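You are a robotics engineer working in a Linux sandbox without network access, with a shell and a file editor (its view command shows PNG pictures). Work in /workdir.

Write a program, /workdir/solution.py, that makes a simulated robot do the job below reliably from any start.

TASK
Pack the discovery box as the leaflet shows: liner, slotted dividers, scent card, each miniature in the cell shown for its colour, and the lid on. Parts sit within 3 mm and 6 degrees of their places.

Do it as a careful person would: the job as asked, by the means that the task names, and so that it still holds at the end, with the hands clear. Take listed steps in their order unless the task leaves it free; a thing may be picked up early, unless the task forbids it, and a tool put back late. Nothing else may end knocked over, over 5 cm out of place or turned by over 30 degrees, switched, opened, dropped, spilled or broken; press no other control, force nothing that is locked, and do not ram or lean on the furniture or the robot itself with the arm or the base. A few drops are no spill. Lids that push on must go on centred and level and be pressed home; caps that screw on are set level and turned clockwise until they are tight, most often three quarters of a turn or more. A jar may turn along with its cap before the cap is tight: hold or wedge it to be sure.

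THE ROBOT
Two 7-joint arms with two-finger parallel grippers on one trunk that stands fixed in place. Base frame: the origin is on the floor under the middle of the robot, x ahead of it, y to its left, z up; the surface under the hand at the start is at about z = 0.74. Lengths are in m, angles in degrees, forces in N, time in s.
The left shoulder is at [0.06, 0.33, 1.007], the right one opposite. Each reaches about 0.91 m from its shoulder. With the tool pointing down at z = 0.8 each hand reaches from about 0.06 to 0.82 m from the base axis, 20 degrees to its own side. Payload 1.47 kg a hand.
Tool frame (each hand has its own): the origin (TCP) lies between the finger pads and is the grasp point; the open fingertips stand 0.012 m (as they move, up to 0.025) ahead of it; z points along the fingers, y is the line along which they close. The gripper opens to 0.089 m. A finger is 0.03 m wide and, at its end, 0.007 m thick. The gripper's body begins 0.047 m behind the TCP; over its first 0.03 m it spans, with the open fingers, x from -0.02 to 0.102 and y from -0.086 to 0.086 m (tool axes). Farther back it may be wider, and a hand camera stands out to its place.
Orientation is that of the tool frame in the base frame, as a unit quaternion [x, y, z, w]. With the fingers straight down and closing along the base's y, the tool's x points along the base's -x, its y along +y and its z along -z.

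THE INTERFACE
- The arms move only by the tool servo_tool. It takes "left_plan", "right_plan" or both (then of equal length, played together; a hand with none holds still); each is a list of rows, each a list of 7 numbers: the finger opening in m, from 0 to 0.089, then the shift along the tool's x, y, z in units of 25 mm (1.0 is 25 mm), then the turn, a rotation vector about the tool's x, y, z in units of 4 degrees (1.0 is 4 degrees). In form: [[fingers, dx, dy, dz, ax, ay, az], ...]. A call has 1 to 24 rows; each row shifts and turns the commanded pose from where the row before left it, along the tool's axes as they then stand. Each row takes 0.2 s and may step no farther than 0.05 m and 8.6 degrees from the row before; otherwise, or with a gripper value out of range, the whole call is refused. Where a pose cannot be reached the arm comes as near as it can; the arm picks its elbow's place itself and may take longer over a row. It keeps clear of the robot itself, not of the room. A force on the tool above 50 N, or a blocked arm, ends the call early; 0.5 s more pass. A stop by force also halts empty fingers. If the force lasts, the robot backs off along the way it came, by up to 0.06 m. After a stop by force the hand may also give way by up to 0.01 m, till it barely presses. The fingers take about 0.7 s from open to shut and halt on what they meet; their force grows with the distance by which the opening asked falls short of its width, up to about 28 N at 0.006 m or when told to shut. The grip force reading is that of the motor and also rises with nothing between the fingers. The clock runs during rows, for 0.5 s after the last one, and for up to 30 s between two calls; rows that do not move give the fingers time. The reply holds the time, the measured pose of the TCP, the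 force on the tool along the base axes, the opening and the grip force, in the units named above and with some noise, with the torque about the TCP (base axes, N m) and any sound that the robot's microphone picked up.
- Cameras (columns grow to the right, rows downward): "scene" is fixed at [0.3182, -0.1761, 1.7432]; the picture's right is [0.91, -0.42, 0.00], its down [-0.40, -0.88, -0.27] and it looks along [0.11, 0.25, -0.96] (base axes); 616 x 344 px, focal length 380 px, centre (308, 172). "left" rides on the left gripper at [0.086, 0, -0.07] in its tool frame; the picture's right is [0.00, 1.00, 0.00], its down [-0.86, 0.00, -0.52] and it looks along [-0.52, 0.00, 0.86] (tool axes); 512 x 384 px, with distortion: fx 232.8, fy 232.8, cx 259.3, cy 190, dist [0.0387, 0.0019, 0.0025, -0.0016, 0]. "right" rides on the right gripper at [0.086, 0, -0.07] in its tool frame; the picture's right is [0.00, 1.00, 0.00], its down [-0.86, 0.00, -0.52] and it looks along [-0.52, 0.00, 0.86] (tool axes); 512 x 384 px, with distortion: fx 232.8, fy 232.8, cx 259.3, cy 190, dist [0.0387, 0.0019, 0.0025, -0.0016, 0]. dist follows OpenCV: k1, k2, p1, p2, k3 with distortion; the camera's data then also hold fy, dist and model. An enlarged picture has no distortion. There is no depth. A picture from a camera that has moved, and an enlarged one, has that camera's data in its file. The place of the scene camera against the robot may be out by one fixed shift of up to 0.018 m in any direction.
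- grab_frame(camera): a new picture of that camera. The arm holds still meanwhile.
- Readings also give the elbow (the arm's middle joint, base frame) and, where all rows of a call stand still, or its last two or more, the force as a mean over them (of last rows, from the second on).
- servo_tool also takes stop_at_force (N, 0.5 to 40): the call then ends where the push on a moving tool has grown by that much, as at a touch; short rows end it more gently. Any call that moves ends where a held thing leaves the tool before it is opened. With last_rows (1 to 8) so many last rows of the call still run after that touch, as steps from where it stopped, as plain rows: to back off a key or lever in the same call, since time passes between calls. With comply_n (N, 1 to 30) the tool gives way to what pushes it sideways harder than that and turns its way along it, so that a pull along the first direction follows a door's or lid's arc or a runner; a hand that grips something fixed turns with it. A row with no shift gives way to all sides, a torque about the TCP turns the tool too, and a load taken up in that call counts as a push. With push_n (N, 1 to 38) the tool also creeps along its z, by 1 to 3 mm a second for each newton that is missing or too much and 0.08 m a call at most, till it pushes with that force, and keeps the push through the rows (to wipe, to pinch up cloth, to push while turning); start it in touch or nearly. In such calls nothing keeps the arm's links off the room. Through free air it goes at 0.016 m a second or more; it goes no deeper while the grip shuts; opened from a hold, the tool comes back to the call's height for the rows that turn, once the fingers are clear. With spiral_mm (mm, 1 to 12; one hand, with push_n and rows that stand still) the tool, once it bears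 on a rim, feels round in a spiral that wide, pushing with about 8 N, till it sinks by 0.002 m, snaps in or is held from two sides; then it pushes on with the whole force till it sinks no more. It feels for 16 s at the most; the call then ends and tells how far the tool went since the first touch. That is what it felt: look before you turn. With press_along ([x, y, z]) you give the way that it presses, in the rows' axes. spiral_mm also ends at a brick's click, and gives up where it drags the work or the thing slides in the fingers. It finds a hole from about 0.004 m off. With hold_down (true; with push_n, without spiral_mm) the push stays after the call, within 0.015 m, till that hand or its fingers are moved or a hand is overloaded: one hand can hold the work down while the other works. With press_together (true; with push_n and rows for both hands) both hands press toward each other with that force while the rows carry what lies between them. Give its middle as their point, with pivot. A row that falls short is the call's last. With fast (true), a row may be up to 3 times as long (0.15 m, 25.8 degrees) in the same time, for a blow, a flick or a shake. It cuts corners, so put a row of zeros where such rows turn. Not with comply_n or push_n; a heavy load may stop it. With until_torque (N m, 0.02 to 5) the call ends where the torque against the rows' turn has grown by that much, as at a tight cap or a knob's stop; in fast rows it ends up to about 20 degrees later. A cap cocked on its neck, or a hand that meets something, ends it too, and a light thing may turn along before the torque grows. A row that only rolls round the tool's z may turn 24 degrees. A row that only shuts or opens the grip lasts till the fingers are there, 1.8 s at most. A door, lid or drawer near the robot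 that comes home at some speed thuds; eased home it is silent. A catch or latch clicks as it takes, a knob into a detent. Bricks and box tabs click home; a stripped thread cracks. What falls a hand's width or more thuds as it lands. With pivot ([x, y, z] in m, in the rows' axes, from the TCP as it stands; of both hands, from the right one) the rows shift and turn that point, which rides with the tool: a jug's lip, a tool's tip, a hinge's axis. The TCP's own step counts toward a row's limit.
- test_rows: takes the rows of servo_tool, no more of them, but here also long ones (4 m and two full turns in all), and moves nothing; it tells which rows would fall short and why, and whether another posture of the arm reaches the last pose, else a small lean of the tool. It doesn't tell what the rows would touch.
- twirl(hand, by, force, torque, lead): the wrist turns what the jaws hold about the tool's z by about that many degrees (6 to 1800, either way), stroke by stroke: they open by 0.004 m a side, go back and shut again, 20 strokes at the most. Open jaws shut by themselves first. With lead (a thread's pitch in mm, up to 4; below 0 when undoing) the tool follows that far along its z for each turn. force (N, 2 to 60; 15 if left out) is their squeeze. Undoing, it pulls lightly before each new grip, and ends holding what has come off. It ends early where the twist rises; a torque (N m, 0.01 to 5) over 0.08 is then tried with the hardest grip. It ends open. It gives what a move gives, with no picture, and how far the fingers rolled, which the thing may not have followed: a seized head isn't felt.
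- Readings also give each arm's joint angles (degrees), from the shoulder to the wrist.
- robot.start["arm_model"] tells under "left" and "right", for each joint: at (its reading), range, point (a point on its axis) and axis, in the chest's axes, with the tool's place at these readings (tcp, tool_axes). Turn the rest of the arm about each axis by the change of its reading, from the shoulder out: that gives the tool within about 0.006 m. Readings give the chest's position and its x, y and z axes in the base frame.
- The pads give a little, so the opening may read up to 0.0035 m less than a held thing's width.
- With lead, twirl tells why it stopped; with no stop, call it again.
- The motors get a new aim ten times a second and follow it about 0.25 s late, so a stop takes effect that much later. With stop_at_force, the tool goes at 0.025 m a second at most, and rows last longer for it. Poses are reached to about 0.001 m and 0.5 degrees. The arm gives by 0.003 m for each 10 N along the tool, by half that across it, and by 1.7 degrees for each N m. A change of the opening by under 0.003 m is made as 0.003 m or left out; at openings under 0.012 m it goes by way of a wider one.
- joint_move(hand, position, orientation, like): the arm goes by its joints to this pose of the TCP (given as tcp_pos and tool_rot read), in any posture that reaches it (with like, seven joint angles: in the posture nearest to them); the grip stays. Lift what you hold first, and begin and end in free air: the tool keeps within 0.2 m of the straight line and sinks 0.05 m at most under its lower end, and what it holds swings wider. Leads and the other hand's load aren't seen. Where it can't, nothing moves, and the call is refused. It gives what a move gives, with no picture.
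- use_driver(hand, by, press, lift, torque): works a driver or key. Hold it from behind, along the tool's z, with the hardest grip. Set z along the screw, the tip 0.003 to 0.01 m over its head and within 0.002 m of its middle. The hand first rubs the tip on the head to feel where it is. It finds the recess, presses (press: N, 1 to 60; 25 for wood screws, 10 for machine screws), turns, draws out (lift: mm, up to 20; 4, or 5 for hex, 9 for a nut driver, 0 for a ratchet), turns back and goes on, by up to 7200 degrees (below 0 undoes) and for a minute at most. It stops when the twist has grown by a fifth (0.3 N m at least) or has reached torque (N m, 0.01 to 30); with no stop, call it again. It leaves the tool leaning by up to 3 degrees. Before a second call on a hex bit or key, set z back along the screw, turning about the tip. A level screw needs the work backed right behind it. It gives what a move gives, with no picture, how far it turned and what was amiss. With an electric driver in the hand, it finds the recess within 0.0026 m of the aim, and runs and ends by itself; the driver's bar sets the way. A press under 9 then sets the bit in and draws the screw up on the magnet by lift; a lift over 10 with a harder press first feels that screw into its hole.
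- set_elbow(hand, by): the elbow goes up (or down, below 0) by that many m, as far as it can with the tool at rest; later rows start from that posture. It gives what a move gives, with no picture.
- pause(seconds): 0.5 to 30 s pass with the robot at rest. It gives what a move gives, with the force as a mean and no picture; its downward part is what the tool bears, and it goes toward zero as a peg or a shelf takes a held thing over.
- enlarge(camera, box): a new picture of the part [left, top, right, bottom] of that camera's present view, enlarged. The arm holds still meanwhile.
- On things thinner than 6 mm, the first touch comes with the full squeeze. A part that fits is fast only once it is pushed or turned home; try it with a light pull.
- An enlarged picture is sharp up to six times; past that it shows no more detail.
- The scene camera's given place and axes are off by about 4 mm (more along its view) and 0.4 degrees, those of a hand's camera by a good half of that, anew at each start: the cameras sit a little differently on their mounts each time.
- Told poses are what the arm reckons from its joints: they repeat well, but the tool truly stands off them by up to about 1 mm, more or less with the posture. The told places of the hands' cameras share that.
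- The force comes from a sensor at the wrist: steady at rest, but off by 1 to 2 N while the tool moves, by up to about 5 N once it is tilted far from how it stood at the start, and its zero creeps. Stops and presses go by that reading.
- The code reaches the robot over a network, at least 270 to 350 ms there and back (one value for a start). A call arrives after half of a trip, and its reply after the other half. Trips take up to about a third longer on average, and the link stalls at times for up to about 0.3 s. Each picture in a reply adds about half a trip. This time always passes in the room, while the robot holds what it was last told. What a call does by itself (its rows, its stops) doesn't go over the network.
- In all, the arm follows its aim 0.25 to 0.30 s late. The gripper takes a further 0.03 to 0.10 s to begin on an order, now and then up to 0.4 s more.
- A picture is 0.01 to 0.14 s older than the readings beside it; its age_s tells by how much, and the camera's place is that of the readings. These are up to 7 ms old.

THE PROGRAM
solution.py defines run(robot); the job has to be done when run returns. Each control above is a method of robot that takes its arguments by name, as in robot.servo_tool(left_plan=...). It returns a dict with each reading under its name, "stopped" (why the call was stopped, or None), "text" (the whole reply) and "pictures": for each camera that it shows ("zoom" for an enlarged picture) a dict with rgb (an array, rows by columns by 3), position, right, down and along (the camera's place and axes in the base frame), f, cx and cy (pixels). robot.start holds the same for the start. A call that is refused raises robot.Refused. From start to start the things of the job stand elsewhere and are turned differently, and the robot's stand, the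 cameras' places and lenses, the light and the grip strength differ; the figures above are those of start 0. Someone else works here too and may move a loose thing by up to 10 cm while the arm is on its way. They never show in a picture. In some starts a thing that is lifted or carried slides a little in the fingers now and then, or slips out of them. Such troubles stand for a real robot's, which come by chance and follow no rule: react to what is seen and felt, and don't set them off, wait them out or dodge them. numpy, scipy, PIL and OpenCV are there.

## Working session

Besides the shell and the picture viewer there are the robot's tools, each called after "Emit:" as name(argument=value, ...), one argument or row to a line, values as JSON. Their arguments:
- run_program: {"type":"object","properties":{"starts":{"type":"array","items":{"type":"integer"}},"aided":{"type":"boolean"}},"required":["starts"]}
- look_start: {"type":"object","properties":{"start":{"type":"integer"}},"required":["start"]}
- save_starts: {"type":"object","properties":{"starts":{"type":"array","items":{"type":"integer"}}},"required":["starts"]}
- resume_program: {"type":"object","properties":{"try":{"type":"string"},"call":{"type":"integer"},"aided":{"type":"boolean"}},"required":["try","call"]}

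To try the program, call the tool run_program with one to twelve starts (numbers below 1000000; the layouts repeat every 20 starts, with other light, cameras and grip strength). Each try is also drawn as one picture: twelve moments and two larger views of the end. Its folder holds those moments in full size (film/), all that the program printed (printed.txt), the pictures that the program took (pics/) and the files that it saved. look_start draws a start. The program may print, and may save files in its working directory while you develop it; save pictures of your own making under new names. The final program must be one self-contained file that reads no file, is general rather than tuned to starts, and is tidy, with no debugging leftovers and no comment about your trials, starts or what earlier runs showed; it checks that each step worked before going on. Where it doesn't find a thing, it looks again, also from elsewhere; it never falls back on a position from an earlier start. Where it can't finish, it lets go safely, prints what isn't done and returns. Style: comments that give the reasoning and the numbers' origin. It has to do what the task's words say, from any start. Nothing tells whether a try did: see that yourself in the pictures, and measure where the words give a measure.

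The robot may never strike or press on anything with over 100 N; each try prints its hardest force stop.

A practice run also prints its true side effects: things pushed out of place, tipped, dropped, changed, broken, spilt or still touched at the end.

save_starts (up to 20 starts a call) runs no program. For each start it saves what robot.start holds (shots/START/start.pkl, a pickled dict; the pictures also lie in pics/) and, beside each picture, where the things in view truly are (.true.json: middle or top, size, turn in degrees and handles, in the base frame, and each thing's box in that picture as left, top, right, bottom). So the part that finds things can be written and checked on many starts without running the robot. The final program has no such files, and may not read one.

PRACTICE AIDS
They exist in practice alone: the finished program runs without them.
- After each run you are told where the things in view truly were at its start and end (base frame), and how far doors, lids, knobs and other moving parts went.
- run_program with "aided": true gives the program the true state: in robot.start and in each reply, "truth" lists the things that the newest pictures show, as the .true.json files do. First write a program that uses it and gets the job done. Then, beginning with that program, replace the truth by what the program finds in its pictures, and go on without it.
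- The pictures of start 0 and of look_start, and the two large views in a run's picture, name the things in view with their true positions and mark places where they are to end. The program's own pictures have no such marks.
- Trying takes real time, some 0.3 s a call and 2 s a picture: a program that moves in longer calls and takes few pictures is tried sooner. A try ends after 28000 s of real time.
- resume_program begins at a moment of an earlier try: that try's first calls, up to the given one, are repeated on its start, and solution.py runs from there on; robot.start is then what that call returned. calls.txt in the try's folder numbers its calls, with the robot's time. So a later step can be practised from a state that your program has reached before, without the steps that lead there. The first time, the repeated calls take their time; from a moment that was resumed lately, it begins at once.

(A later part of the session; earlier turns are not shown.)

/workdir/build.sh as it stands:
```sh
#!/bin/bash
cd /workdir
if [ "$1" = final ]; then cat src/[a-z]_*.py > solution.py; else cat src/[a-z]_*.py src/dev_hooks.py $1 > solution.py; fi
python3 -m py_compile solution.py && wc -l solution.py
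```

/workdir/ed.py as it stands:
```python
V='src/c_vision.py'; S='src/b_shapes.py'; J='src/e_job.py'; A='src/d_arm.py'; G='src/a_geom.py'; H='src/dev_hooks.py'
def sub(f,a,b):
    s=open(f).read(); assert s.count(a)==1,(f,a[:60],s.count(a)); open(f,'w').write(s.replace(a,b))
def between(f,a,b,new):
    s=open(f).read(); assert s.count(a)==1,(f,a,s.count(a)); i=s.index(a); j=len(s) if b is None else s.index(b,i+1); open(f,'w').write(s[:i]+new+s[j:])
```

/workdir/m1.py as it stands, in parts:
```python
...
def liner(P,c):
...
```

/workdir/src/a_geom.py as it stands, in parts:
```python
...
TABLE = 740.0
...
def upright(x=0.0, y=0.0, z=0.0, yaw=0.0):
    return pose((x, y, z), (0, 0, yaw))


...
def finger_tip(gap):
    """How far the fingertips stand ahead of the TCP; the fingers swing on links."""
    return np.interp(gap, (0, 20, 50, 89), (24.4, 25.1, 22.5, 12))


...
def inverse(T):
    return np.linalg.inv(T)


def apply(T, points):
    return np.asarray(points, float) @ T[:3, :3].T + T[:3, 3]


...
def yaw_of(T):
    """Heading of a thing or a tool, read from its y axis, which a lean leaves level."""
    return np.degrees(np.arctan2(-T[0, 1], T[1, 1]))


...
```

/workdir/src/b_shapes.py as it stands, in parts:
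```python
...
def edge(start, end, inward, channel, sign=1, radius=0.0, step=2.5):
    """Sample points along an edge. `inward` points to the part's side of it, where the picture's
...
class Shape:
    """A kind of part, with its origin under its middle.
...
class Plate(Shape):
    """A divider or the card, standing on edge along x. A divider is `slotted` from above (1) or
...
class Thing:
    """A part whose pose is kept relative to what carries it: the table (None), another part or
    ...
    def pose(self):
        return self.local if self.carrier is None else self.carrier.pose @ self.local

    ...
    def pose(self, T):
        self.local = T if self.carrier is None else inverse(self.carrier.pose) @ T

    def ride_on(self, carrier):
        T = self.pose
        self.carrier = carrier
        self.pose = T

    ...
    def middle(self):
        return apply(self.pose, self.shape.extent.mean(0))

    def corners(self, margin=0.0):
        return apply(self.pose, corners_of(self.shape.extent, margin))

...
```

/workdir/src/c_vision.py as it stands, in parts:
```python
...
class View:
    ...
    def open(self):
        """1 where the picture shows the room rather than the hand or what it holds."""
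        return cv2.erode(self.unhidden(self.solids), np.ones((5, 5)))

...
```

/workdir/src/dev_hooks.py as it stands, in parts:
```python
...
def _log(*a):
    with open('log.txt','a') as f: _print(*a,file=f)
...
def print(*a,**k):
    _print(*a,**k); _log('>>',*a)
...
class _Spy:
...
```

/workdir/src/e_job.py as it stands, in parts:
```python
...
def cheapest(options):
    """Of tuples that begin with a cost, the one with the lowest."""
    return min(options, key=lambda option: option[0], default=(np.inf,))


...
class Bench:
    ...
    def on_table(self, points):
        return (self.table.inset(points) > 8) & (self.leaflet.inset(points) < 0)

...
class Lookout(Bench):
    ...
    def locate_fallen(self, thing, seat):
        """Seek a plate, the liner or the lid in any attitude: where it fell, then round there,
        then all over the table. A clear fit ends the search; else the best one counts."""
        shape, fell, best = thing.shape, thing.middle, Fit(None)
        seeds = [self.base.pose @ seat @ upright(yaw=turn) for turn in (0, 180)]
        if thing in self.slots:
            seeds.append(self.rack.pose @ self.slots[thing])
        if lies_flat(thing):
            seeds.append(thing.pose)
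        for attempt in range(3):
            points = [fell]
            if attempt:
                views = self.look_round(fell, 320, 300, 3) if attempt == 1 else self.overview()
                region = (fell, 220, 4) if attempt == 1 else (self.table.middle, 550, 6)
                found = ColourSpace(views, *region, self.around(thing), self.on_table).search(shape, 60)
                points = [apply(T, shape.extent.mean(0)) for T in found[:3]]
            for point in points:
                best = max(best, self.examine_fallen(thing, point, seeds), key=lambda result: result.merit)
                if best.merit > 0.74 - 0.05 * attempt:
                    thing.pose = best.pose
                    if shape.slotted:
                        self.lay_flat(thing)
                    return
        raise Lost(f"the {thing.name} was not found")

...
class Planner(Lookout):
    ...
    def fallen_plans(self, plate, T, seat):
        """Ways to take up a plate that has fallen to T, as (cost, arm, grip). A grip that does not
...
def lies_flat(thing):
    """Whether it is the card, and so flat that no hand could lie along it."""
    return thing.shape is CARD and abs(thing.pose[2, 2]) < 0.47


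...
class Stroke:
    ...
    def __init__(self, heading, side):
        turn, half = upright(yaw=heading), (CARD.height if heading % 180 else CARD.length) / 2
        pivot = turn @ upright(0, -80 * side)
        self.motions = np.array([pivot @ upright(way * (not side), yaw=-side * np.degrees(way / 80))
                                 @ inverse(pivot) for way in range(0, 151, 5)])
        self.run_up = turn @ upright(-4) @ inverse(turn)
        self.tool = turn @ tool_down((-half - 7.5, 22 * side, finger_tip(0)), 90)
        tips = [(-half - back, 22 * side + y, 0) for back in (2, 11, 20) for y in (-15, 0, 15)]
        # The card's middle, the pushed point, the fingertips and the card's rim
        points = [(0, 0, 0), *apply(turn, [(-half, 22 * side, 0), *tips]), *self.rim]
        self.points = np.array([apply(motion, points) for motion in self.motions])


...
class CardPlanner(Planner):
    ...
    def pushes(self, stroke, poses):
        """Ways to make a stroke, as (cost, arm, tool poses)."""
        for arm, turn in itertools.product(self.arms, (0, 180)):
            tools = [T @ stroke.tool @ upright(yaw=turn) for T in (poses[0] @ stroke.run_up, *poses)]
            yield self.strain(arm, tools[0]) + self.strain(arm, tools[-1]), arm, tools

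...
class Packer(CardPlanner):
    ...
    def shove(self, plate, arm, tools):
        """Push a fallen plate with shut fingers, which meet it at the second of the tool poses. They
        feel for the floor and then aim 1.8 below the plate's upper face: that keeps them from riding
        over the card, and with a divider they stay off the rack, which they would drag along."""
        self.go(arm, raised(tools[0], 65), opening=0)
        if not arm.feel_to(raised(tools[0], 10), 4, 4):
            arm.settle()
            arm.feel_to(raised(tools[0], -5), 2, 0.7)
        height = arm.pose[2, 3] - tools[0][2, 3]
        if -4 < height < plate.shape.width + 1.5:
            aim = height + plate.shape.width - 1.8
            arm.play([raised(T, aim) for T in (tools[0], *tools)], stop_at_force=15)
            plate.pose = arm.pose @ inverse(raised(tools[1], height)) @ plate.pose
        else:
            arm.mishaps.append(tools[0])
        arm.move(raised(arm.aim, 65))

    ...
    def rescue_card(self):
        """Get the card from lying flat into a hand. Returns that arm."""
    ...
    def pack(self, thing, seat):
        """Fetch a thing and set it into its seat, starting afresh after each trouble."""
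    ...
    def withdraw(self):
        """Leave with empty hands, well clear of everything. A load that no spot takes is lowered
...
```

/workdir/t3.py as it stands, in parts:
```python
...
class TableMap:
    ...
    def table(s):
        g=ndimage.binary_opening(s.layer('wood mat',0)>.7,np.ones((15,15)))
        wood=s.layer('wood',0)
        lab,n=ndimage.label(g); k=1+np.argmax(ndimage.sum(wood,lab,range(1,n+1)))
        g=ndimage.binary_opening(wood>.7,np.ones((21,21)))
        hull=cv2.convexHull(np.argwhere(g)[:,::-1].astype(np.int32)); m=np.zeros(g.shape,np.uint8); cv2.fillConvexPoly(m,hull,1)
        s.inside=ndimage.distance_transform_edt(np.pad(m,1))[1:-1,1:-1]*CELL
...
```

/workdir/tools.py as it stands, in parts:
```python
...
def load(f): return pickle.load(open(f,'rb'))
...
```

View /workdir/v/a.png

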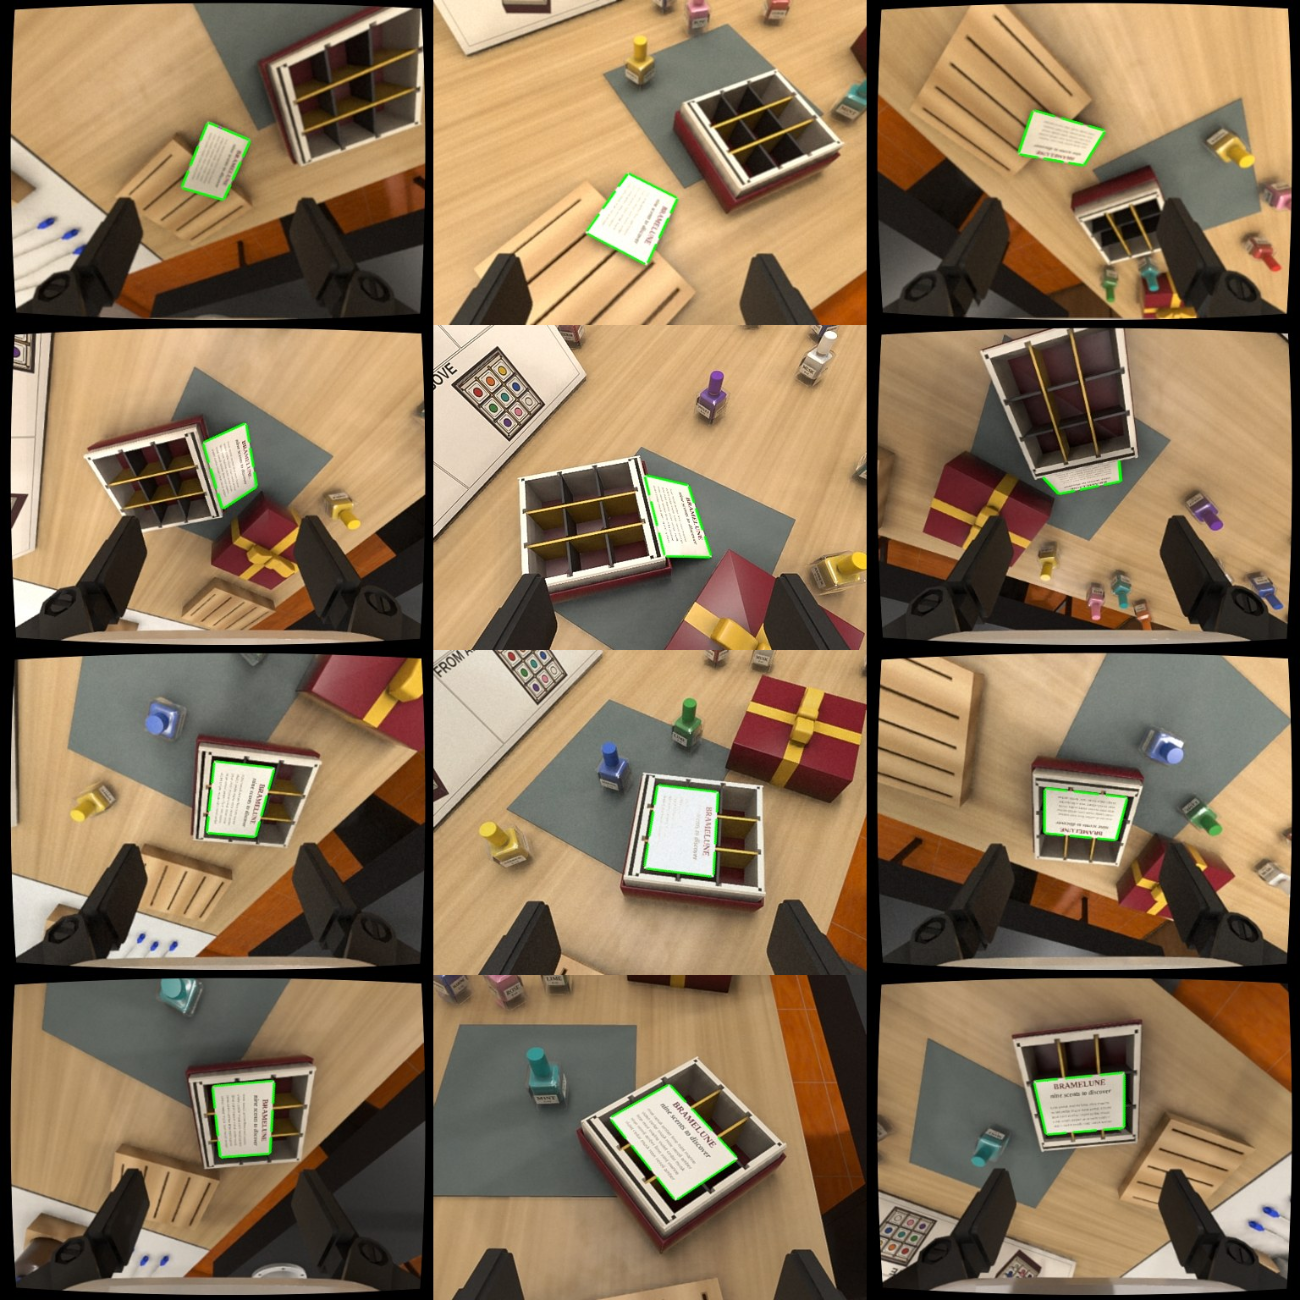

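```bash
cd /workdir && python3 - <<'E'
import cv2,numpy as np,glob
ims=[cv2.imread(glob.glob(p)[0]) for p in ('runs/070_start1010/fits/043*.jpg','runs/070_start1010/fits/044*.jpg','runs/070_start1010/fits/047*.jpg')]
w=1300
cv2.imwrite('v/a.png',np.vstack([cv2.resize(i,(w,int(i.shape[0]*w/i.shape[1]))) for i in ims]))
E
sed -n '/^DROP/,/card given up/p' runs/070_start1010/log.txt | grep "loose\|TRUE\|^pick" | cut -c1-170 | sed 's/ j=.*//; s/dQ=[^]]*]//; s/d=\[[^]]*]//' | sed -n 3,40p
sed -n '/^class ColourSpace/,/^def slots_show/p' src/c_vision.py
```

```text
   loose044 Plate m=0.61 n=164 [397.4 1.8 739.7 yaw -67.9 tilt 35.1]  merit 0.68 mid [382.  -3. 763.] slots 0.00
   TRUE [([0.37, -0.01, 0.741], -68.0, 90)]
   loose045 Plate m=0.84 n=45 [513.4 -29.7 743.7 yaw -4.7 tilt 1.4]  merit 0.70 mid [513. -30. 773.] slots 0.00
   loose046 Plate m=0.68 n=94 [519.8 -30.1 747.2 yaw -6.7 tilt 2.7]  merit 0.68 mid [521. -31. 776.] slots 0.00
   TRUE [([0.37, -0.01, 0.741], -68.0, 90)]
   loose047 Plate m=0.89 n=56 [511.9 -29.6 745.3 yaw -5.6 tilt 0.2]  merit 0.78 mid [512. -30. 774.] slots 0.00
   loose048 Plate m=0.58 n=78 [520.5 -34.1 747.9 yaw -5.4 tilt 4.0]  merit 0.58 mid [521. -32. 777.] slots 0.00
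   TRUE [([0.37, -0.01, 0.741], -68.0, 90)]
pick right scent card  c355
   loose049 Plate m=0.76 n=49 [510.7 -33.1 751.9 yaw -5.2 tilt 3.0]  merit 0.66 mid [510. -32. 781.] slots 0.00
   loose050 Plate m=0.65 n=104 [519.9 -29.8 747.3 yaw -5.8 tilt 1.4]  merit 0.67 mid [520. -30. 776.] slots 0.00
   TRUE [([0.37, -0.01, 0.741], -68.0, 90)]
   loose051 Plate m=0.82 n=51 [510.4 -29.2 743.2 yaw -5.1 tilt 2.0]  merit 0.71 mid [510. -30. 772.] slots 0.00
   loose052 Plate m=0.71 n=100 [519.9 -29.9 747.0 yaw -6.2 tilt 1.7]  merit 0.71 mid [521. -30. 776.] slots 0.00
   TRUE [([0.37, -0.01, 0.741], -68.0, 90)]
pick right scent card  c400
   loose053 Plate m=0.84 n=110 [514.3 -29.3 746.7 yaw -5.7 tilt 1.2]  merit 0.83 mid [514. -30. 776.] slots 0.00
   TRUE [([0.37, -0.01, 0.741], -68.0, 90)]
pick right scent card  c412
   loose054 Plate m=0.83 n=93 [521.2 -33.5 747.6 yaw -5.3 tilt 3.0]  merit 0.81 mid [521. -32. 777.] slots 0.00
   TRUE [([0.37, -0.01, 0.741], -68.0, 90)]
pick left scent card  c425
   loose055 Plate m=0.83 n=111 [521.1 -30.1 747.1 yaw -5.8 tilt 1.2]  merit 0.82 mid [521. -31. 776.] slots 0.00
   TRUE [([0.37, -0.01, 0.741], -68.0, 90)]
pick left scent card  c439
   loose056 Plate m=0.76 n=91 [513.5 -33.2 746.8 yaw 174.8 tilt 3.1]  merit 0.75 mid [513. -32. 776.] slots 0.00
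   TRUE [([0.37, -0.01, 0.741], -68.0, 90)]
pick right scent card  c454
class ColourSpace:
    """A solid grid that tells how well the views agree on a colour at each point: up to 0.4 for
    it and down to -0.6 against it. A view has no say where the `things` hide the point, and none
    in favour where the colour may be theirs or lie beyond what is `on_table`."""

    def __init__(self, views, middle, radius, cell, things, on_table):
        self.views, self.cell, self.things, self.layers = views, cell, things, {}
        self.low = np.r_[middle[:2] - radius, TABLE - 2.5 * cell]
        axes = map(np.arange, self.low, (*middle[:2] + radius, TABLE + 110), 3 * [cell])
        self.points = np.stack(np.meshgrid(*axes, indexing="ij"), -1)
        self.solids = [solid for thing in things for solid in thing.solids()]
        flat = self.points.reshape(-1, 3)
        self.clear = [~hidden(flat, view.eye, self.solids) for view in views]
        self.plain = [on_table(view.eye + (flat - view.eye) * (TABLE - view.eye[2])
                               / (flat[:, 2:] - view.eye[2])) for view in views]
        self.free = (flat[:, 2] > TABLE - cell) & on_table(flat)
        for T, (low, high) in self.solids:
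            local = apply(inverse(T), flat)
            self.free &= np.maximum(low - local, local - high).max(1) > -1.5

    def layer(self, colour):
        if colour not in self.layers:
            alike = [(thing.pose, solid + [[-1], [1]]) for thing in self.things
                     if colour in thing.shape.colours for solid in thing.shape.bulk]
            rows, total = self.points.reshape(len(self.points), -1, 3), 0
            for view, clear, plain in zip(self.views, self.clear, self.plain):
                shown, telling, like = (view.sample(image, rows).ravel() for image in (
                    view.open, view.unhidden(alike), likeness(view.hsv, colour, colour != "white")))
                total += clear * shown * np.minimum(like - 0.6, 0.4 * plain * telling)
            self.layers[colour] = np.where(self.free, total / len(self.views), -0.6)
        return self.layers[colour]

    def agreement(self, colour, points):
        """The mean over the last axis of an array of points."""
        cells = np.moveaxis(((points - self.low) / self.cell + 0.5).astype(int), -1, 0)
        return self.layer(colour)[np.ravel_multi_index(cells, self.points.shape[:3], "clip")].mean(-1)

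    def search(self, shape, apart):
        """The likeliest poses of a shape that lie `apart`, the best first. Random attitudes are
        hung on points of its first colour; the best then climb by ever smaller random steps."""
        def rate(R, places):
            score = sum(weight * self.agreement(colour, (marks - middle) @ R.swapaxes(1, 2) + places[:, None])
                        for weight, colour, marks in shape.marks)
            return np.where(R[:, 2, 2] < shape.least_upright, -1, score)
        chance, middle = np.random.default_rng(0), shape.extent.mean(0)
        _, colour, marks = shape.marks[0]
        odds = np.maximum(self.layer(colour), 1e-3) ** 2
        R = Rotation.from_quat(chance.normal(size=(60000, 4))).as_matrix()
        places = (chance.choice(self.points.reshape(-1, 3), len(R), p=odds / odds.sum())
                  - np.einsum("nij,nj->ni", R, chance.choice(marks, len(R)) - middle))
        best = np.argsort(-rate(R, places))[:200]
        for step in np.geomspace(10, 1, 25):
            steps = chance.normal(0, step, (200 * 40, 6)) * (chance.random((200 * 40, 6)) < 0.5)
            steps[::40] = 0
            R = np.repeat(R[best], 40, 0) @ Rotation.from_rotvec(np.radians(steps[:, 3:])).as_matrix()
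            places = np.repeat(places[best], 40, 0) + steps[:, :3]
            scores = rate(R, places)
            best = scores.reshape(200, 40).argmax(1) + 40 * np.arange(200)
        chosen = []
        for k in best[np.argsort(-scores[best])]:
            if all(np.linalg.norm(places[k] - places[j]) > apart for j in chosen):
                chosen.append(k)
        return [pose(places[k], turn_of(R[k])) @ pose(-middle) for k in chosen]


def fit_loose(space, shape, seeds):
    """Fit a shape in any attitude, from where its colours put it and from the seeds: places where
    it may well stand although little of its colour would show. Other things have such edges too,
    so the colour counts toward the merit."""
    views, middle, (_, colour, marks) = space.views, pose(shape.extent.mean(0)), shape.marks[0]
    starts = [*seeds, *space.search(shape, 5)[:8]]
    twins = [thing for thing in space.things if thing.shape is shape]
    for view in views:
        view.solids = view.solids + space.solids

    def attempt(T, spread, thorough):
        result = fit(views, shape, T, spread, T @ middle, thorough)
        points = apply(result.pose, marks)
        expected = any(is_near(result.pose, seed, 10, 10) for seed in seeds)
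        result.merit += 0.6 * max(space.agreement(colour, points), 0.2 if expected else -1)
        if any(np.median([twin.distance(point) for point in points]) < 3 for twin in twins):
            result.merit = 0
        return result
    best = max((attempt(T @ upright(yaw=turn), (3.5, 2, 2, 5, 2, 2), False)
                for T in starts for turn in shape.guesses), key=lambda result: result.merit)
    return max(best, attempt(best.pose, (1.5, 1, 1, 3, 1, 1), True), key=lambda result: result.merit)


def slots_show(views, shape, T):
```

View /workdir/v/a.png

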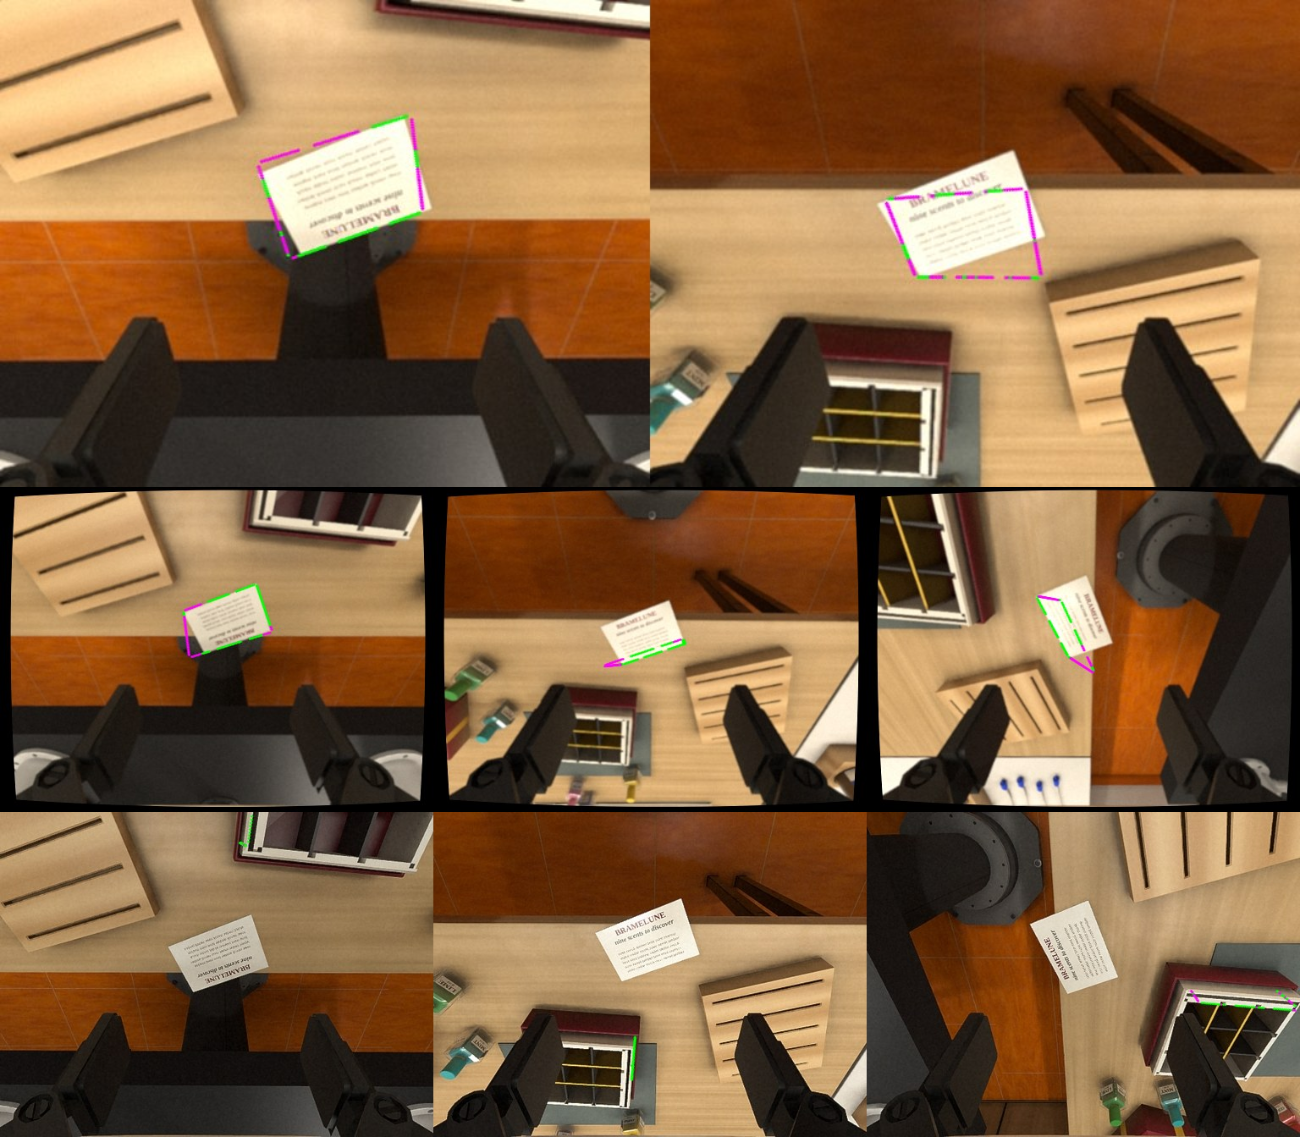

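```bash
cd /workdir && cat rec.py | cut -c1-260; sed -n '60,90p' dev.py | cut -c1-220; ls runs/070_*/state*.pkl; ls runs/*/fits/*.pkl | wc -l; grep -c "loose" runs/*/log.txt | grep -v ":0" | wc -l; cat p3.py | cut -c1-200 | head -40
```

```text
# ======================= practice: take up an earlier try
class _R:
    def __init__(s,r,start): s._r=r; s.start=start; s.Refused=r.Refused
    def __getattr__(s,n): return getattr(s._r,n)
def restore(robot,start,pkl):
    p=Packer(_R(_Spy(robot),pickle.load(open(f'/workdir/shots/{start}/start.pkl','rb'))))
    d=pickle.load(open('/workdir/'+pkl,'rb'))
    for a in p.arms:
        a.reading=robot.start; a.aim=a.pose
    import re
    ms=re.findall(r'mount \d \[(.*?)\]',open('/workdir/'+os.path.dirname(pkl)+'/log.txt').read())
    for a,m in zip((p.right,p.left),ms): a.mount_error=pose([float(v) for v in m.split(',')])
    p.table=Thing('table',Shape(),d['table'][0]); p.table.shape.extent=d['table'][1]; p.bare=d['bare']
    by={t.name:t for t in p.things}
    for t in p.things: t.carrier=None
    for t in p.things:
        t.local=d['things'][t.name][0] if t.name in d['things'] else None
    for n,(T,c) in d['things'].items():
        if c: by[n].ride_on(by[c])
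    p.base=p.liner; p.d=d; p.lost=by[d['name']]
    return p
def run(robot):
    s=robot.start; best=None
    import glob
    for f in glob.glob('/workdir/runs/017*/plate*.pkl'):
        if abs(CASES.get(f[23:26]+f[-5],0)-s['time'])<1.5: best=f
    p=restore(robot,int(best[23:26]),best[9:]); th=p.lost
    th.pose=upright(*p.d['last'][:2,3],TABLE,yaw_of(p.d['last'])); th.settled=False
    SEATS=[upright(0,16.5),upright(0,-16.5),upright(16.5,yaw=90),upright(-16.5,yaw=90),upright(0,np.mean(Liner.pocket))]
    try: p.pack(th,SEATS[p.plates.index(th)]); print('packed',th.name)
    except Trouble as e: print('Not done',e)
    p.withdraw()
CASES={'3052':400,'3081':320,'3141':340,'3151':371,'3161':326,'3171':355}
    for n,(T,c) in d['things'].items():
        if c: by[n].ride_on(by[c])
    p.base=p.liner; d['wide']=load_views(d['wide']); d['close']=load_views(d['close'])
    return p,by[d['name']],d
runs/070_start1000/state171.pkl
runs/070_start1002/state197.pkl
runs/070_start1010/state189.pkl
runs/070_start1016/state180.pkl
runs/070_start1018/state178.pkl
runs/070_start1019/state170.pkl
11841
71
from ed import *
between(J,'''        """Squeeze a caught divider''','''        self.go(arm, raised(T, 65), opening=45)''','''        """Squeeze one end of a caught divider against its neighbour. That lifts its lower 
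        out of the slot, and when the fingers open it slides down flat."""
        middle = upright(*divider.middle[:2], self.floor_under(divider)[1], yaw_of(self.rack.pose))
        _, arm, T = cheapest((self.strain(arm, T), arm, T) for arm in self.arms for yaw in (0, 180)
                             for T in (middle @ tool_down((x, 0, finger_tip(45)), yaw) for x in (-38, 38)))
''')
sub(J,'''                for arm in self.arms:
                    if arm.load and arm.load not in self.plates:
''','''                for arm in self.arms:
                    # A plate is hard to pick up again, but an arm only unwinds with an empty hand.
                    if arm.load and (arm.load not in self.plates or arm.twist > 150):
''')
```

```bash
cd /workdir && grep -l "state" *.py | tr '\n' ' '; echo; cat expc.py expd.py | cut -c1-240 | head -60; ls -t t*.py | head -5; cat $(grep -l "state" t*.py | tail -1) | cut -c1-240 | head -30
```

```text
drop3.py drop4.py solution.py 

def _tr(a):
    return [t for t in a.robot.grab_frame(camera=a.side)['truth'] if 'divider' in t['name'] or 'card' in t['name']]
def _near(a,p):
    t=min(_tr(a),key=lambda t:np.linalg.norm(1000*np.array(t['centre'])-p)); return 1000*np.array(t['centre']),t['yaw'],t['tilt']
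def easy(P,a,pos,yaw,lean=0): return min((tool_down(pos,yaw+k,lean) for k in (0,180)),key=lambda T:abs(a.roll(T)))
def run(robot):
    P=Packer(_Spy(robot)); a=P.left; P.park(P.right)
    a.move(tool_down((380,250,1050),180,20))
    ts=_tr(a); card=[1000*np.array(t['centre']) for t in ts if 'card' in t['name']][0]
    ds=sorted([t for t in ts if 'divider' in t['name']],key=lambda t:-np.linalg.norm(1000*np.array(t['centre'])-card))
    ps=[1000*np.array(t['centre']) for t in ds]; n=unit((ps[3]-ps[0])*(1,1,0)); d=np.cross(n,Z); yaw=np.degrees(np.arctan2(d[1],d[0]))
    for k in WHICH:
        p=ps[k]; T=easy(P,a,p+(18-11+24.4)*Z,yaw)
        P.travel(a,raised(T,50),opening=12); a.feel_to(T,4,3); a.grip(0); a.move(raised(T,10.5))
        foot=np.array([*p[:2],762.5]); R=pose(foot,24*np.cross(Z,n))@pose(-foot)
        a.move(R@a.aim); a.grip(10); a.move(pose(50*(R[:3,:3]@Z))@a.aim); S=T.copy(); S[2,3]=790+24.4; a.move(pose(-14*n+30*Z)@S,pose(-14*n)@S,opening=0); a.feel_to(pose(20*n)@S,8,3); a.move(raised(T,120))
        q=p+14*n
        for i in range(4):
            q,y,tilt=_near(a,p+8*n); print(k,i,'n %.0f d %.0f z %.0f'%((q-p)@n,(q-p)@d,q[2]),round(y-yaw),tilt)
            if not 50<tilt<70 or i==3: break
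            free(P,a,q,n,d,yaw,i)
            a.move(raised(T,120))
    print('card',(_near(a,card)[0]-card).round())
    P.park(a)


# ======================= experiment scaffolding
_START='eJzVV31UFNcVB2QRqTGKHI9fUbQmJQaW2Q+WXWLy1hDzPCLEgESLrsuwzH7YZXfdnY2AYkgNKjkTk+poNDWWBo2xSehJrB6x6qwaQ4IfQbQ1npaIklApVrFJ7NFG7Zt5M7uzy+efzfwBb9/9vXfv+937m3enOnbLLxOjhKeKTWGG+2i3x0OVsnlMLE2V0+ziUzFRUbSjjMpKJpREgpOy0mba4jF73L6s5CWEUpOp

def _resumed(robot):
    import base64,zlib
    old=pickle.loads(zlib.decompress(base64.b64decode(_START)))
    for s in ('left','right'): old['pictures'][s]['rgb']=np.full((384,512,3),(180,153,115),np.uint8)
    now=robot.start
    spy=_Spy(robot); spy.start=old
    P=Packer(spy)
    for a in P.arms: a.reading=now; a.aim=a.pose
    return P,spy
def _where(arm):
    r=arm.robot.grab_frame(camera=arm.side)
    print('TRUE',[(t['name'],t['centre'],t['yaw'],t['tilt']) for t in r['truth'] if 'black' in t['name'] or 'rack' in t['name'] or 'stand' in t['name']])
def _div(a):
    r=a.robot.grab_frame(camera=a.side)
    t=[t for t in r['truth'] if t['name']=='black divider' and t['tilt']>30][0]
    print('  div',t['centre'],t['yaw'],t['tilt']); return 1000*np.array(t['centre'])
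def run(robot):
    P,spy=_resumed(robot); a=P.left; a.opening=0
    d=apply(upright(yaw=-100),X)
    for mode,way in (('pos1.5',1),('push3',-1),('push6',1),('pos3',-1)):
        p=_div(a)
        T=tool_down(p+(finger_tip(0)+1)*Z,170)
        a.move(raised(T,60),opening=0)
        a.feel_to(raised(T,6),3,4); a.settle(); f0=a.force
        r=a.feel_to(raised(T,-4),2,0.8); start=a.aim
        if mode[:3]=='pos':
            start=raised(start,-float(mode[3:]))
            print(a.play([pose(way*d*s)@start for s in (0,0,*np.arange(0,26,5))]))
        else:
            print(a.play([pose(way*d*s)@start for s in (0,0,0,0,*np.arange(0,26,5))],push_n=float(mode[4:])))
tr.py
tq.py
tp.py
to.py
tn.py
```

```bash
cd /workdir && python3 - <<'E'
from ed import *
sub(V,"        self.free = (flat[:, 2] > TABLE - cell) & on_table(flat)\n","        self.free = flat[:, 2] > TABLE - cell\n")
sub(J,'''        seeds = [self.base.pose @ seat @ upright(yaw=turn) for turn in (0, 180)]
''','''        # The liner's own edges look much like a plate in it, so its seat only counts if it fell there.
        seeds = [self.base.pose @ seat @ upright(yaw=turn) for turn in (0, 180)
                 if np.linalg.norm((apply(self.base.pose, seat[:3, 3]) - fell)[:2]) < 45]
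''')
sub(J,'''            if lies_flat(thing):
                return self.rescue_card()
''','''            # A card that leans where no hand gets at its faces is pushed free like a flat one.
            if thing is self.card and thing.carrier is None and (
                    lies_flat(thing) or cheapest(self.fallen_plans(thing, thing.pose, seat))[0] > 15):
                return self.rescue_card()
''')
E
cat > res.py <<'E'


# ======================= practice: take up an earlier try
class _R:
    def __init__(s,r,start): s._r=r; s.start=start; s.Refused=r.Refused
    def __getattr__(s,n): return getattr(s._r,n)
def restore(robot,d):
    p=Packer(_R(robot,d['start']))
    for a,m in zip(p.arms,d['mounts']):
        a.reading=robot.start; a.aim=a.pose; a.mount_error=m; a.opening=a.gap if a.gap>3 else 0
    p.table=Thing('table',Shape(),d['table'][0]); p.table.shape.extent=d['table'][1]; p.bare=d['bare']
    by={t.name:t for t in p.things}
    for t in p.things: t.carrier=None
    for t in p.things: t.local=d['things'][t.name][0] if t.name in d['things'] else None
    for n,(T,c) in d['things'].items():
        if c: by[n].ride_on(by[c])
    p.base=by[d['base']]; p.rack_place=p.rack.middle
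    p.liner.shape.guesses=(0,); p.liner.shape.turns=yaw_of(p.liner.pose)+np.arange(-44,45,4)
    return p,by[d['name']]
_ef=Packer.examine_fallen
def examine_fallen(self,thing,*a):
    r=_ef(self,thing,*a)
    _log('   TRUE',[(t['centre'],t['yaw'],t['tilt']) for t in _TRUTH[0] or [] if t['name'].split()[-2:]==thing.name.split()[-2:]])
    return r
Packer.examine_fallen=examine_fallen
def run(robot):
    d=pickle.load(open('/workdir/'+STATE,'rb')); _log('DROP')
    p,th=restore(_Spy(robot),d); th.settled=False
    try: p.pack(th,d['seat']); print('packed',th.name)
    except Trouble as e: print('Not done',e)
    p.withdraw()
E
cat > resb.sh <<'E'
#!/bin/bash
cd /workdir; (cat res.py; echo "STATE='$(ls runs/$1/state*.pkl | head -1)'") > resx.py; ./build.sh resx.py; tail -1 resx.py
E
chmod +x resb.sh; ./resb.sh 070_start1010; grep -n "def sub\|def between" -A6 ed.py | head -5; grep -n "seeds" src/*.py
```

```text
2716 solution.py
STATE='runs/070_start1010/state189.pkl'
2:def sub(f,a,b):
3-    s=open(f).read(); assert s.count(a)==1,(f,a[:60],s.count(a)); open(f,'w').write(s.replace(a,b))
4:def between(f,a,b,new):
5-    s=open(f).read(); assert s.count(a)==1,(f,a,s.count(a)); i=s.index(a); j=len(s) if b is None else s.index(b,i+1); open(f,'w').write(s[:i]+new+s[j:])
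src/c_vision.py:469:def fit_loose(space, shape, seeds):
src/c_vision.py:470:    """Fit a shape in any attitude, from where its colours put it and from the seeds: places where
src/c_vision.py:474:    starts = [*seeds, *space.search(shape, 5)[:8]]
src/c_vision.py:482:        expected = any(is_near(result.pose, seed, 10, 10) for seed in seeds)
src/dev_hooks.py:46:def _loose(r,space,shape,seeds):
src/e_job.py:275:        seeds = [self.base.pose @ seat @ upright(yaw=turn) for turn in (0, 180)
src/e_job.py:278:            seeds.append(self.rack.pose @ self.slots[thing])
src/e_job.py:280:            seeds.append(thing.pose)
src/e_job.py:289:                best = max(best, self.examine_fallen(thing, point, seeds), key=lambda result: result.merit)
src/e_job.py:316:    def examine_fallen(self, thing, point, seeds):
src/e_job.py:327:                               shape, seeds)
```

Emit:
resume_program(
  try="070_start1010",
  call=189,
  aided=true,
)

```text
start 1010: the program ran to its end; ended at 1142 s after 211 calls; force stops 0; side effects: none; picture: runs/071_start1010/film.png
truly, at the start (base frame, m): discovery box middle [0.512, -0.085, 0.757], turned 175.0 degrees; grooved liner middle [0.647, 0.151, 0.76], turned -83.0 degrees; black divider middle [0.408, 0.115, 0.77], turned -76.0 degrees; yellow divider middle [0.467, 0.129, 0.77], turned -76.0 degrees; black divider middle [0.437, 0.122, 0.77], turned -76.0 degrees; yellow divider middle [0.496, 0.136, 0.77], turned -76.0 degrees; scent card middle [0.525, 0.143, 0.773], turned -76.0 degrees; red miniature middle [0.671, -0.259, 0.768], turned -121.0 degrees; orange miniature middle [0.826, -0.417, 0.768], turned -124.0 degrees; yellow miniature middle [0.659, -0.035, 0.77], turned -72.0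 degrees; green miniature middle [0.417, -0.219, 0.768], turned 129.0 degrees; teal miniature middle [0.495, -0.219, 0.768], turned 113.0 degrees; blue miniature middle [0.77, -0.14, 0.768], turned -170.0 degrees; purple miniature middle [0.643, -0.489, 0.768], turned 138.0 degrees; pink miniature middle [0.709, -0.151, 0.769], turned -108.0 degrees; white miniature middle [0.774, -0.333, 0.768], turned 170.0 degrees
truly, at the end (base frame, m): discovery box middle [0.512, -0.086, 0.757], turned 175.0 degrees; grooved liner middle [0.513, -0.087, 0.766], turned -5.0 degrees; black divider middle [0.514, -0.073, 0.764], turned -5.0 degrees; yellow divider middle [0.529, -0.091, 0.764], turned -95.0 degrees; black divider middle [0.511, -0.106, 0.764], turned -5.0 degrees; yellow divider middle [0.496, -0.088, 0.764], turned -95.0 degrees; scent card middle [0.488, 0.044, 0.755], turned -75.0 degrees; red miniature middle [0.671, -0.259, 0.768], turned -121.0 degrees; orange miniature middle [0.826, -0.417, 0.768], turned -124.0 degrees; yellow miniature middle [0.659, -0.035, 0.77], turned -72.0 degrees; green miniature middle [0.417, -0.219, 0.768], turned 129.0 degrees; teal miniature middle [0.495, -0.219, 0.768], turned 113.0 degrees; blue miniature middle [0.77, -0.14, 0.768], turned -170.0 degrees; purple miniature middle [0.643, -0.489, 0.768], turned 138.0 degrees; pink miniature middle [0.709, -0.151, 0.769], turned -108.0 degrees; white miniature middle [0.774, -0.333, 0.768], turned 170.0 degrees
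Not done the scent card lies flat and cannot be pushed to an edge
```

```bash
cd /workdir && grep -v "^   spot\|^overview\|^locate_fallen\|^examine_fallen\|joint_move" runs/071_start1010/log.txt | cut -c1-170 | sed 's/ j=.*//; s/dQ=[^]]*]//; s/d=\[[^]]*]//; s/err=[^]]*]//' | sed -n 1,60p; python3 - <<'E'
import cv2,numpy as np,glob
fs=sorted(glob.glob('runs/071_start1010/fits/*Plate.jpg'))
ims=[cv2.imread(p) for p in (fs[4],fs[-1])]
w=1100
cv2.imwrite('v/a.png',np.vstack([cv2.resize(i,(w,int(i.shape[0]*w/i.shape[1]))) for i in ims]))
E
```

```text
DROP
pack scent card  c0
   fit001 Rack m=0.00 n=0 [469.1 130.4 740.0 yaw -76.3 tilt 0.0]  
   loose002 Plate m=0.92 n=164 [475.9 45.5 755.7 yaw 14.8 tilt 82.7]  merit 1.06 mid [500.  61. 759.] slots 0.00
   heading -0.41
   TRUE [([0.5, 0.061, 0.758], -54.0, 97)]
rescue_card c8
   route 5 edge 352.0 card [499.9  61.3 759.4] [(0, 10, [506.0, 53.0], -54), (11, 40, [469.0, 39.0], -83), (3, 110, [360.0, 25.0], -83)] 1s
shove scent card left  c22
   feel l 851>796 short=0.0  dF=[0.0, 0.6, 0.2]  gap=0.0 c25
   feel l 796>781 short=4.8  dF=[-0.2, -0.1, 0.2]  gap=0.0 c27
   fit003 Plate m=1.00 n=164 [529.1 68.1 760.3 yaw -166.4 tilt 84.0]  
   route 5 edge 352.0 card [504.7  52.7 757.3] [(11, 30, [477.0, 41.0], -77), (3, 120, [360.0, 15.0], -77)] 1s
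shove scent card left  c34
   feel l 829>774 short=0.0  dF=[0.0, 0.1, 0.1]  gap=0.0 c36
   feel l 775>759 short=7.8  dF=[-0.1, 0.0, 0.7]  gap=0.0 c38
   fit004 Plate m=1.00 n=164 [529.3 68.0 759.9 yaw -164.7 tilt 84.6]  
   route 5 edge 352.0 card [504.9  52.6 757.1] [(11, 30, [477.0, 41.0], -78), (3, 120, [360.0, 15.0], -78)] 1s
shove scent card right  c43
   feel r 830>774 short=0.0  dF=[-0.2, -0.1, -0.2]  gap=0.0 c47
   feel r 775>759 short=7.8  dF=[0.4, -0.3, 0.4]  gap=0.0 c49
   fit005 Plate m=0.86 n=164 [529.0 66.3 760.5 yaw -170.9 tilt 82.8]  
   route 5 edge 352.0 card [504.4  51.3 756.9] [(11, 20, [487.0, 42.0], -71), (3, 130, [364.0, -0.0], -71)] 1s
shove scent card right  c57
   feel r 829>774 short=0.0  dF=[-0.3, -0.2, -0.2]  gap=0.0 c63
   feel r 774>759 short=7.3  dF=[0.1, 0.1, 0.9]  gap=0.0 c65
   fit006 Plate m=1.00 n=164 [514.9 55.2 757.4 yaw -168.2 tilt 88.6]  
   route 5 edge 352.0 card [487.   47.3 756.7] [(0, 5, [488.0, 43.0], -74), (3, 130, [364.0, 6.0], -74)] 1s
shove scent card left  c73
   feel l 851>796 short=0.0  dF=[0.0, 0.2, 0.1]  gap=0.0 c76
   feel l 797>781 short=4.6  dF=[0.0, 0.3, 0.1]  gap=0.0 c78
   fit007 Plate m=1.00 n=164 [515.4 52.3 756.6 yaw -167.0 tilt 89.1]  
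   route 5 edge 352.0 card [487.4  44.6 756.1] [(3, 130, [362.0, 9.0], -74)] 1s
shove scent card right  c85
   feel r 829>774 short=0.0  dF=[-0.1, 0.1, -0.1]  gap=0.0 c90
   feel r 774>759 short=14.1  dF=[-0.1, -0.3, 0.3]  gap=0.0 c92
   fit008 Plate m=0.92 n=164 [515.6 52.2 756.3 yaw -168.1 tilt 88.9]  
   route 5 edge 352.0 card [487.7  44.6 755.7] [(3, 130, [362.0, 10.0], -74)] 0s
shove scent card left  c99
   feel l 829>774 short=0.0  dF=[-0.1, 0.2, 0.0]  gap=0.0 c103
   feel l 775>759 short=13.9  dF=[0.1, 0.1, 0.3]  gap=0.0 c105
   fit009 Plate m=1.00 n=164 [516.0 52.8 756.2 yaw -166.2 tilt 89.4]  
   route 5 edge 352.0 card [488.1  45.  755.9] [(3, 130, [363.0, 10.0], -74)] 1s
shove scent card left  c111
   feel l 829>774 short=0.0  dF=[0.1, 0.1, 0.0]  gap=0.0 c113
   feel l 775>759 short=14.0  dF=[0.0, -0.6, 0.2]  gap=0.0 c115
   fit010 Plate m=1.00 n=164 [516.0 52.7 756.2 yaw -166.0 tilt 89.5]  
   route 5 edge 352.0 card [488.1  44.9 755.9] [(3, 130, [363.0, 10.0], -74)] 1s
shove scent card right  c120
   feel r 829>774 short=0.0  dF=[-0.1, -0.4, 1.3]  gap=0.0 c124
   feel r 774>759 short=14.6  dF=[0.0, 0.2, -0.4]  gap=0.0 c126
   fit011 Plate m=1.00 n=164 [515.7 52.4 756.4 yaw -167.3 tilt 89.1]  
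   route 5 edge 352.0 card [487.7  44.8 756. ] [(3, 130, [362.0, 10.0], -74)] 1s
shove scent card right  c134
   feel r 829>774 short=0.0  dF=[-0.4, -0.7, 0.1]  gap=0.0 c139
   feel r 774>759 short=13.8  dF=[-0.1, 0.1, 0.4]  gap=0.0 c141
   fit012 Plate m=1.00 n=164 [515.8 52.6 756.6 yaw -167.7 tilt 89.0]  
   route 5 edge 352.0 card [487.8  45.1 756.1] [(3, 130, [362.0, 10.0], -75)] 1s
shove scent card left  c148
   feel l 829>774 short=0.0  dF=[0.3, -0.2, 0.4]  gap=0.0 c152
```

View /workdir/v/a.png

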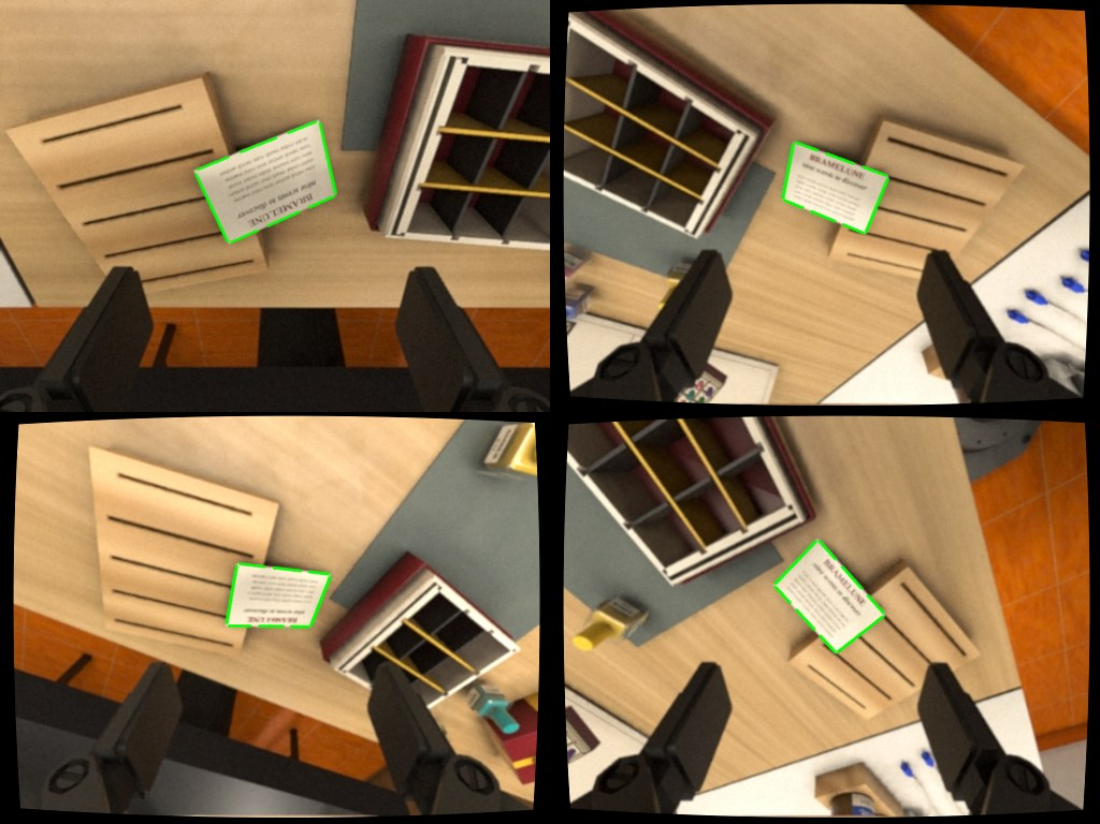

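```bash
cd /workdir && python3 - <<'E'
from ed import *
sub(J,'''        if -4 < height < plate.shape.width + 1.5:
''','''        # Stopped higher than the plate's middle, they stand on it and would only slide over it.
        if -4 < height < max(plate.shape.width + 1.5, plate.middle[2] - tools[0][2, 3] + finger_tip(0) - 3):
''')
sub(J,'''        self.run_up = turn @ upright(-4) @ inverse(turn)
''','''        self.forward = turn[:3, 0]
''')
sub(J,'''        """Ways to make a stroke, as (cost, arm, tool poses)."""
        for arm, turn in itertools.product(self.arms, (0, 180)):
            tools = [T @ stroke.tool @ upright(yaw=turn) for T in (poses[0] @ stroke.run_up, *poses)]
''','''        """Ways to make a stroke, as (cost, arm, tool poses). The fingers come down 4 from the card,
        or 7 more if it lies aslant, since their ribs would then meet its edge."""
        run_up = pose(-(11 if np.ptp(self.card.corners()[:, 2]) > 9 else 4) * stroke.forward)
        for arm, turn in itertools.product(self.arms, (0, 180)):
            tools = [T @ stroke.tool @ upright(yaw=turn) for T in (poses[0] @ run_up, *poses)]
''')
E
./resb.sh 070_start1010; sed -n '/def shove/,/def unhook/p' old/src_052/e_job.py | head -24
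```

```text
2719 solution.py
STATE='runs/070_start1010/state189.pkl'
    def shove(self, plate, arm, tools):
        """Push a fallen plate with shut fingers, which meet it at the second of the tool poses. They
        feel for the floor and then aim 1.8 below the plate's upper face: that keeps them from riding
        over the card, and with a divider they stay off the rack, which they would drag along."""
        self.go(arm, raised(tools[0], 65), opening=0)
        if not arm.feel_to(raised(tools[0], 10), 4, 4):
            arm.settle()
            arm.feel_to(raised(tools[0], -5), 2, 0.7)
        height = arm.pose[2, 3] - tools[0][2, 3]
        if -4 < height < plate.shape.width + 1.5:
            aim = height + plate.shape.width - 1.8
            arm.play([raised(T, aim) for T in (tools[0], *tools)], stop_at_force=15)
            plate.pose = arm.pose @ inverse(raised(tools[1], height)) @ plate.pose
        else:
            arm.mishaps.append(tools[0])
        arm.move(raised(arm.aim, 65))

    def scoop(self, arm, grip, poses):
        """Returns whether the hand has got the card. The fingers shut as the lift begins, or the
        card would slide down the lower pad."""
        self.go(arm, raised(poses[0], 60), opening=SCOOP_GAP)
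        if not arm.feel_to(poses[0], 4, 4) and arm.feel_to(poses[1], 3, 2) < 2:
            arm.play(poses[2:], opening=0)
        if 0.5 < arm.gap < 3:
```

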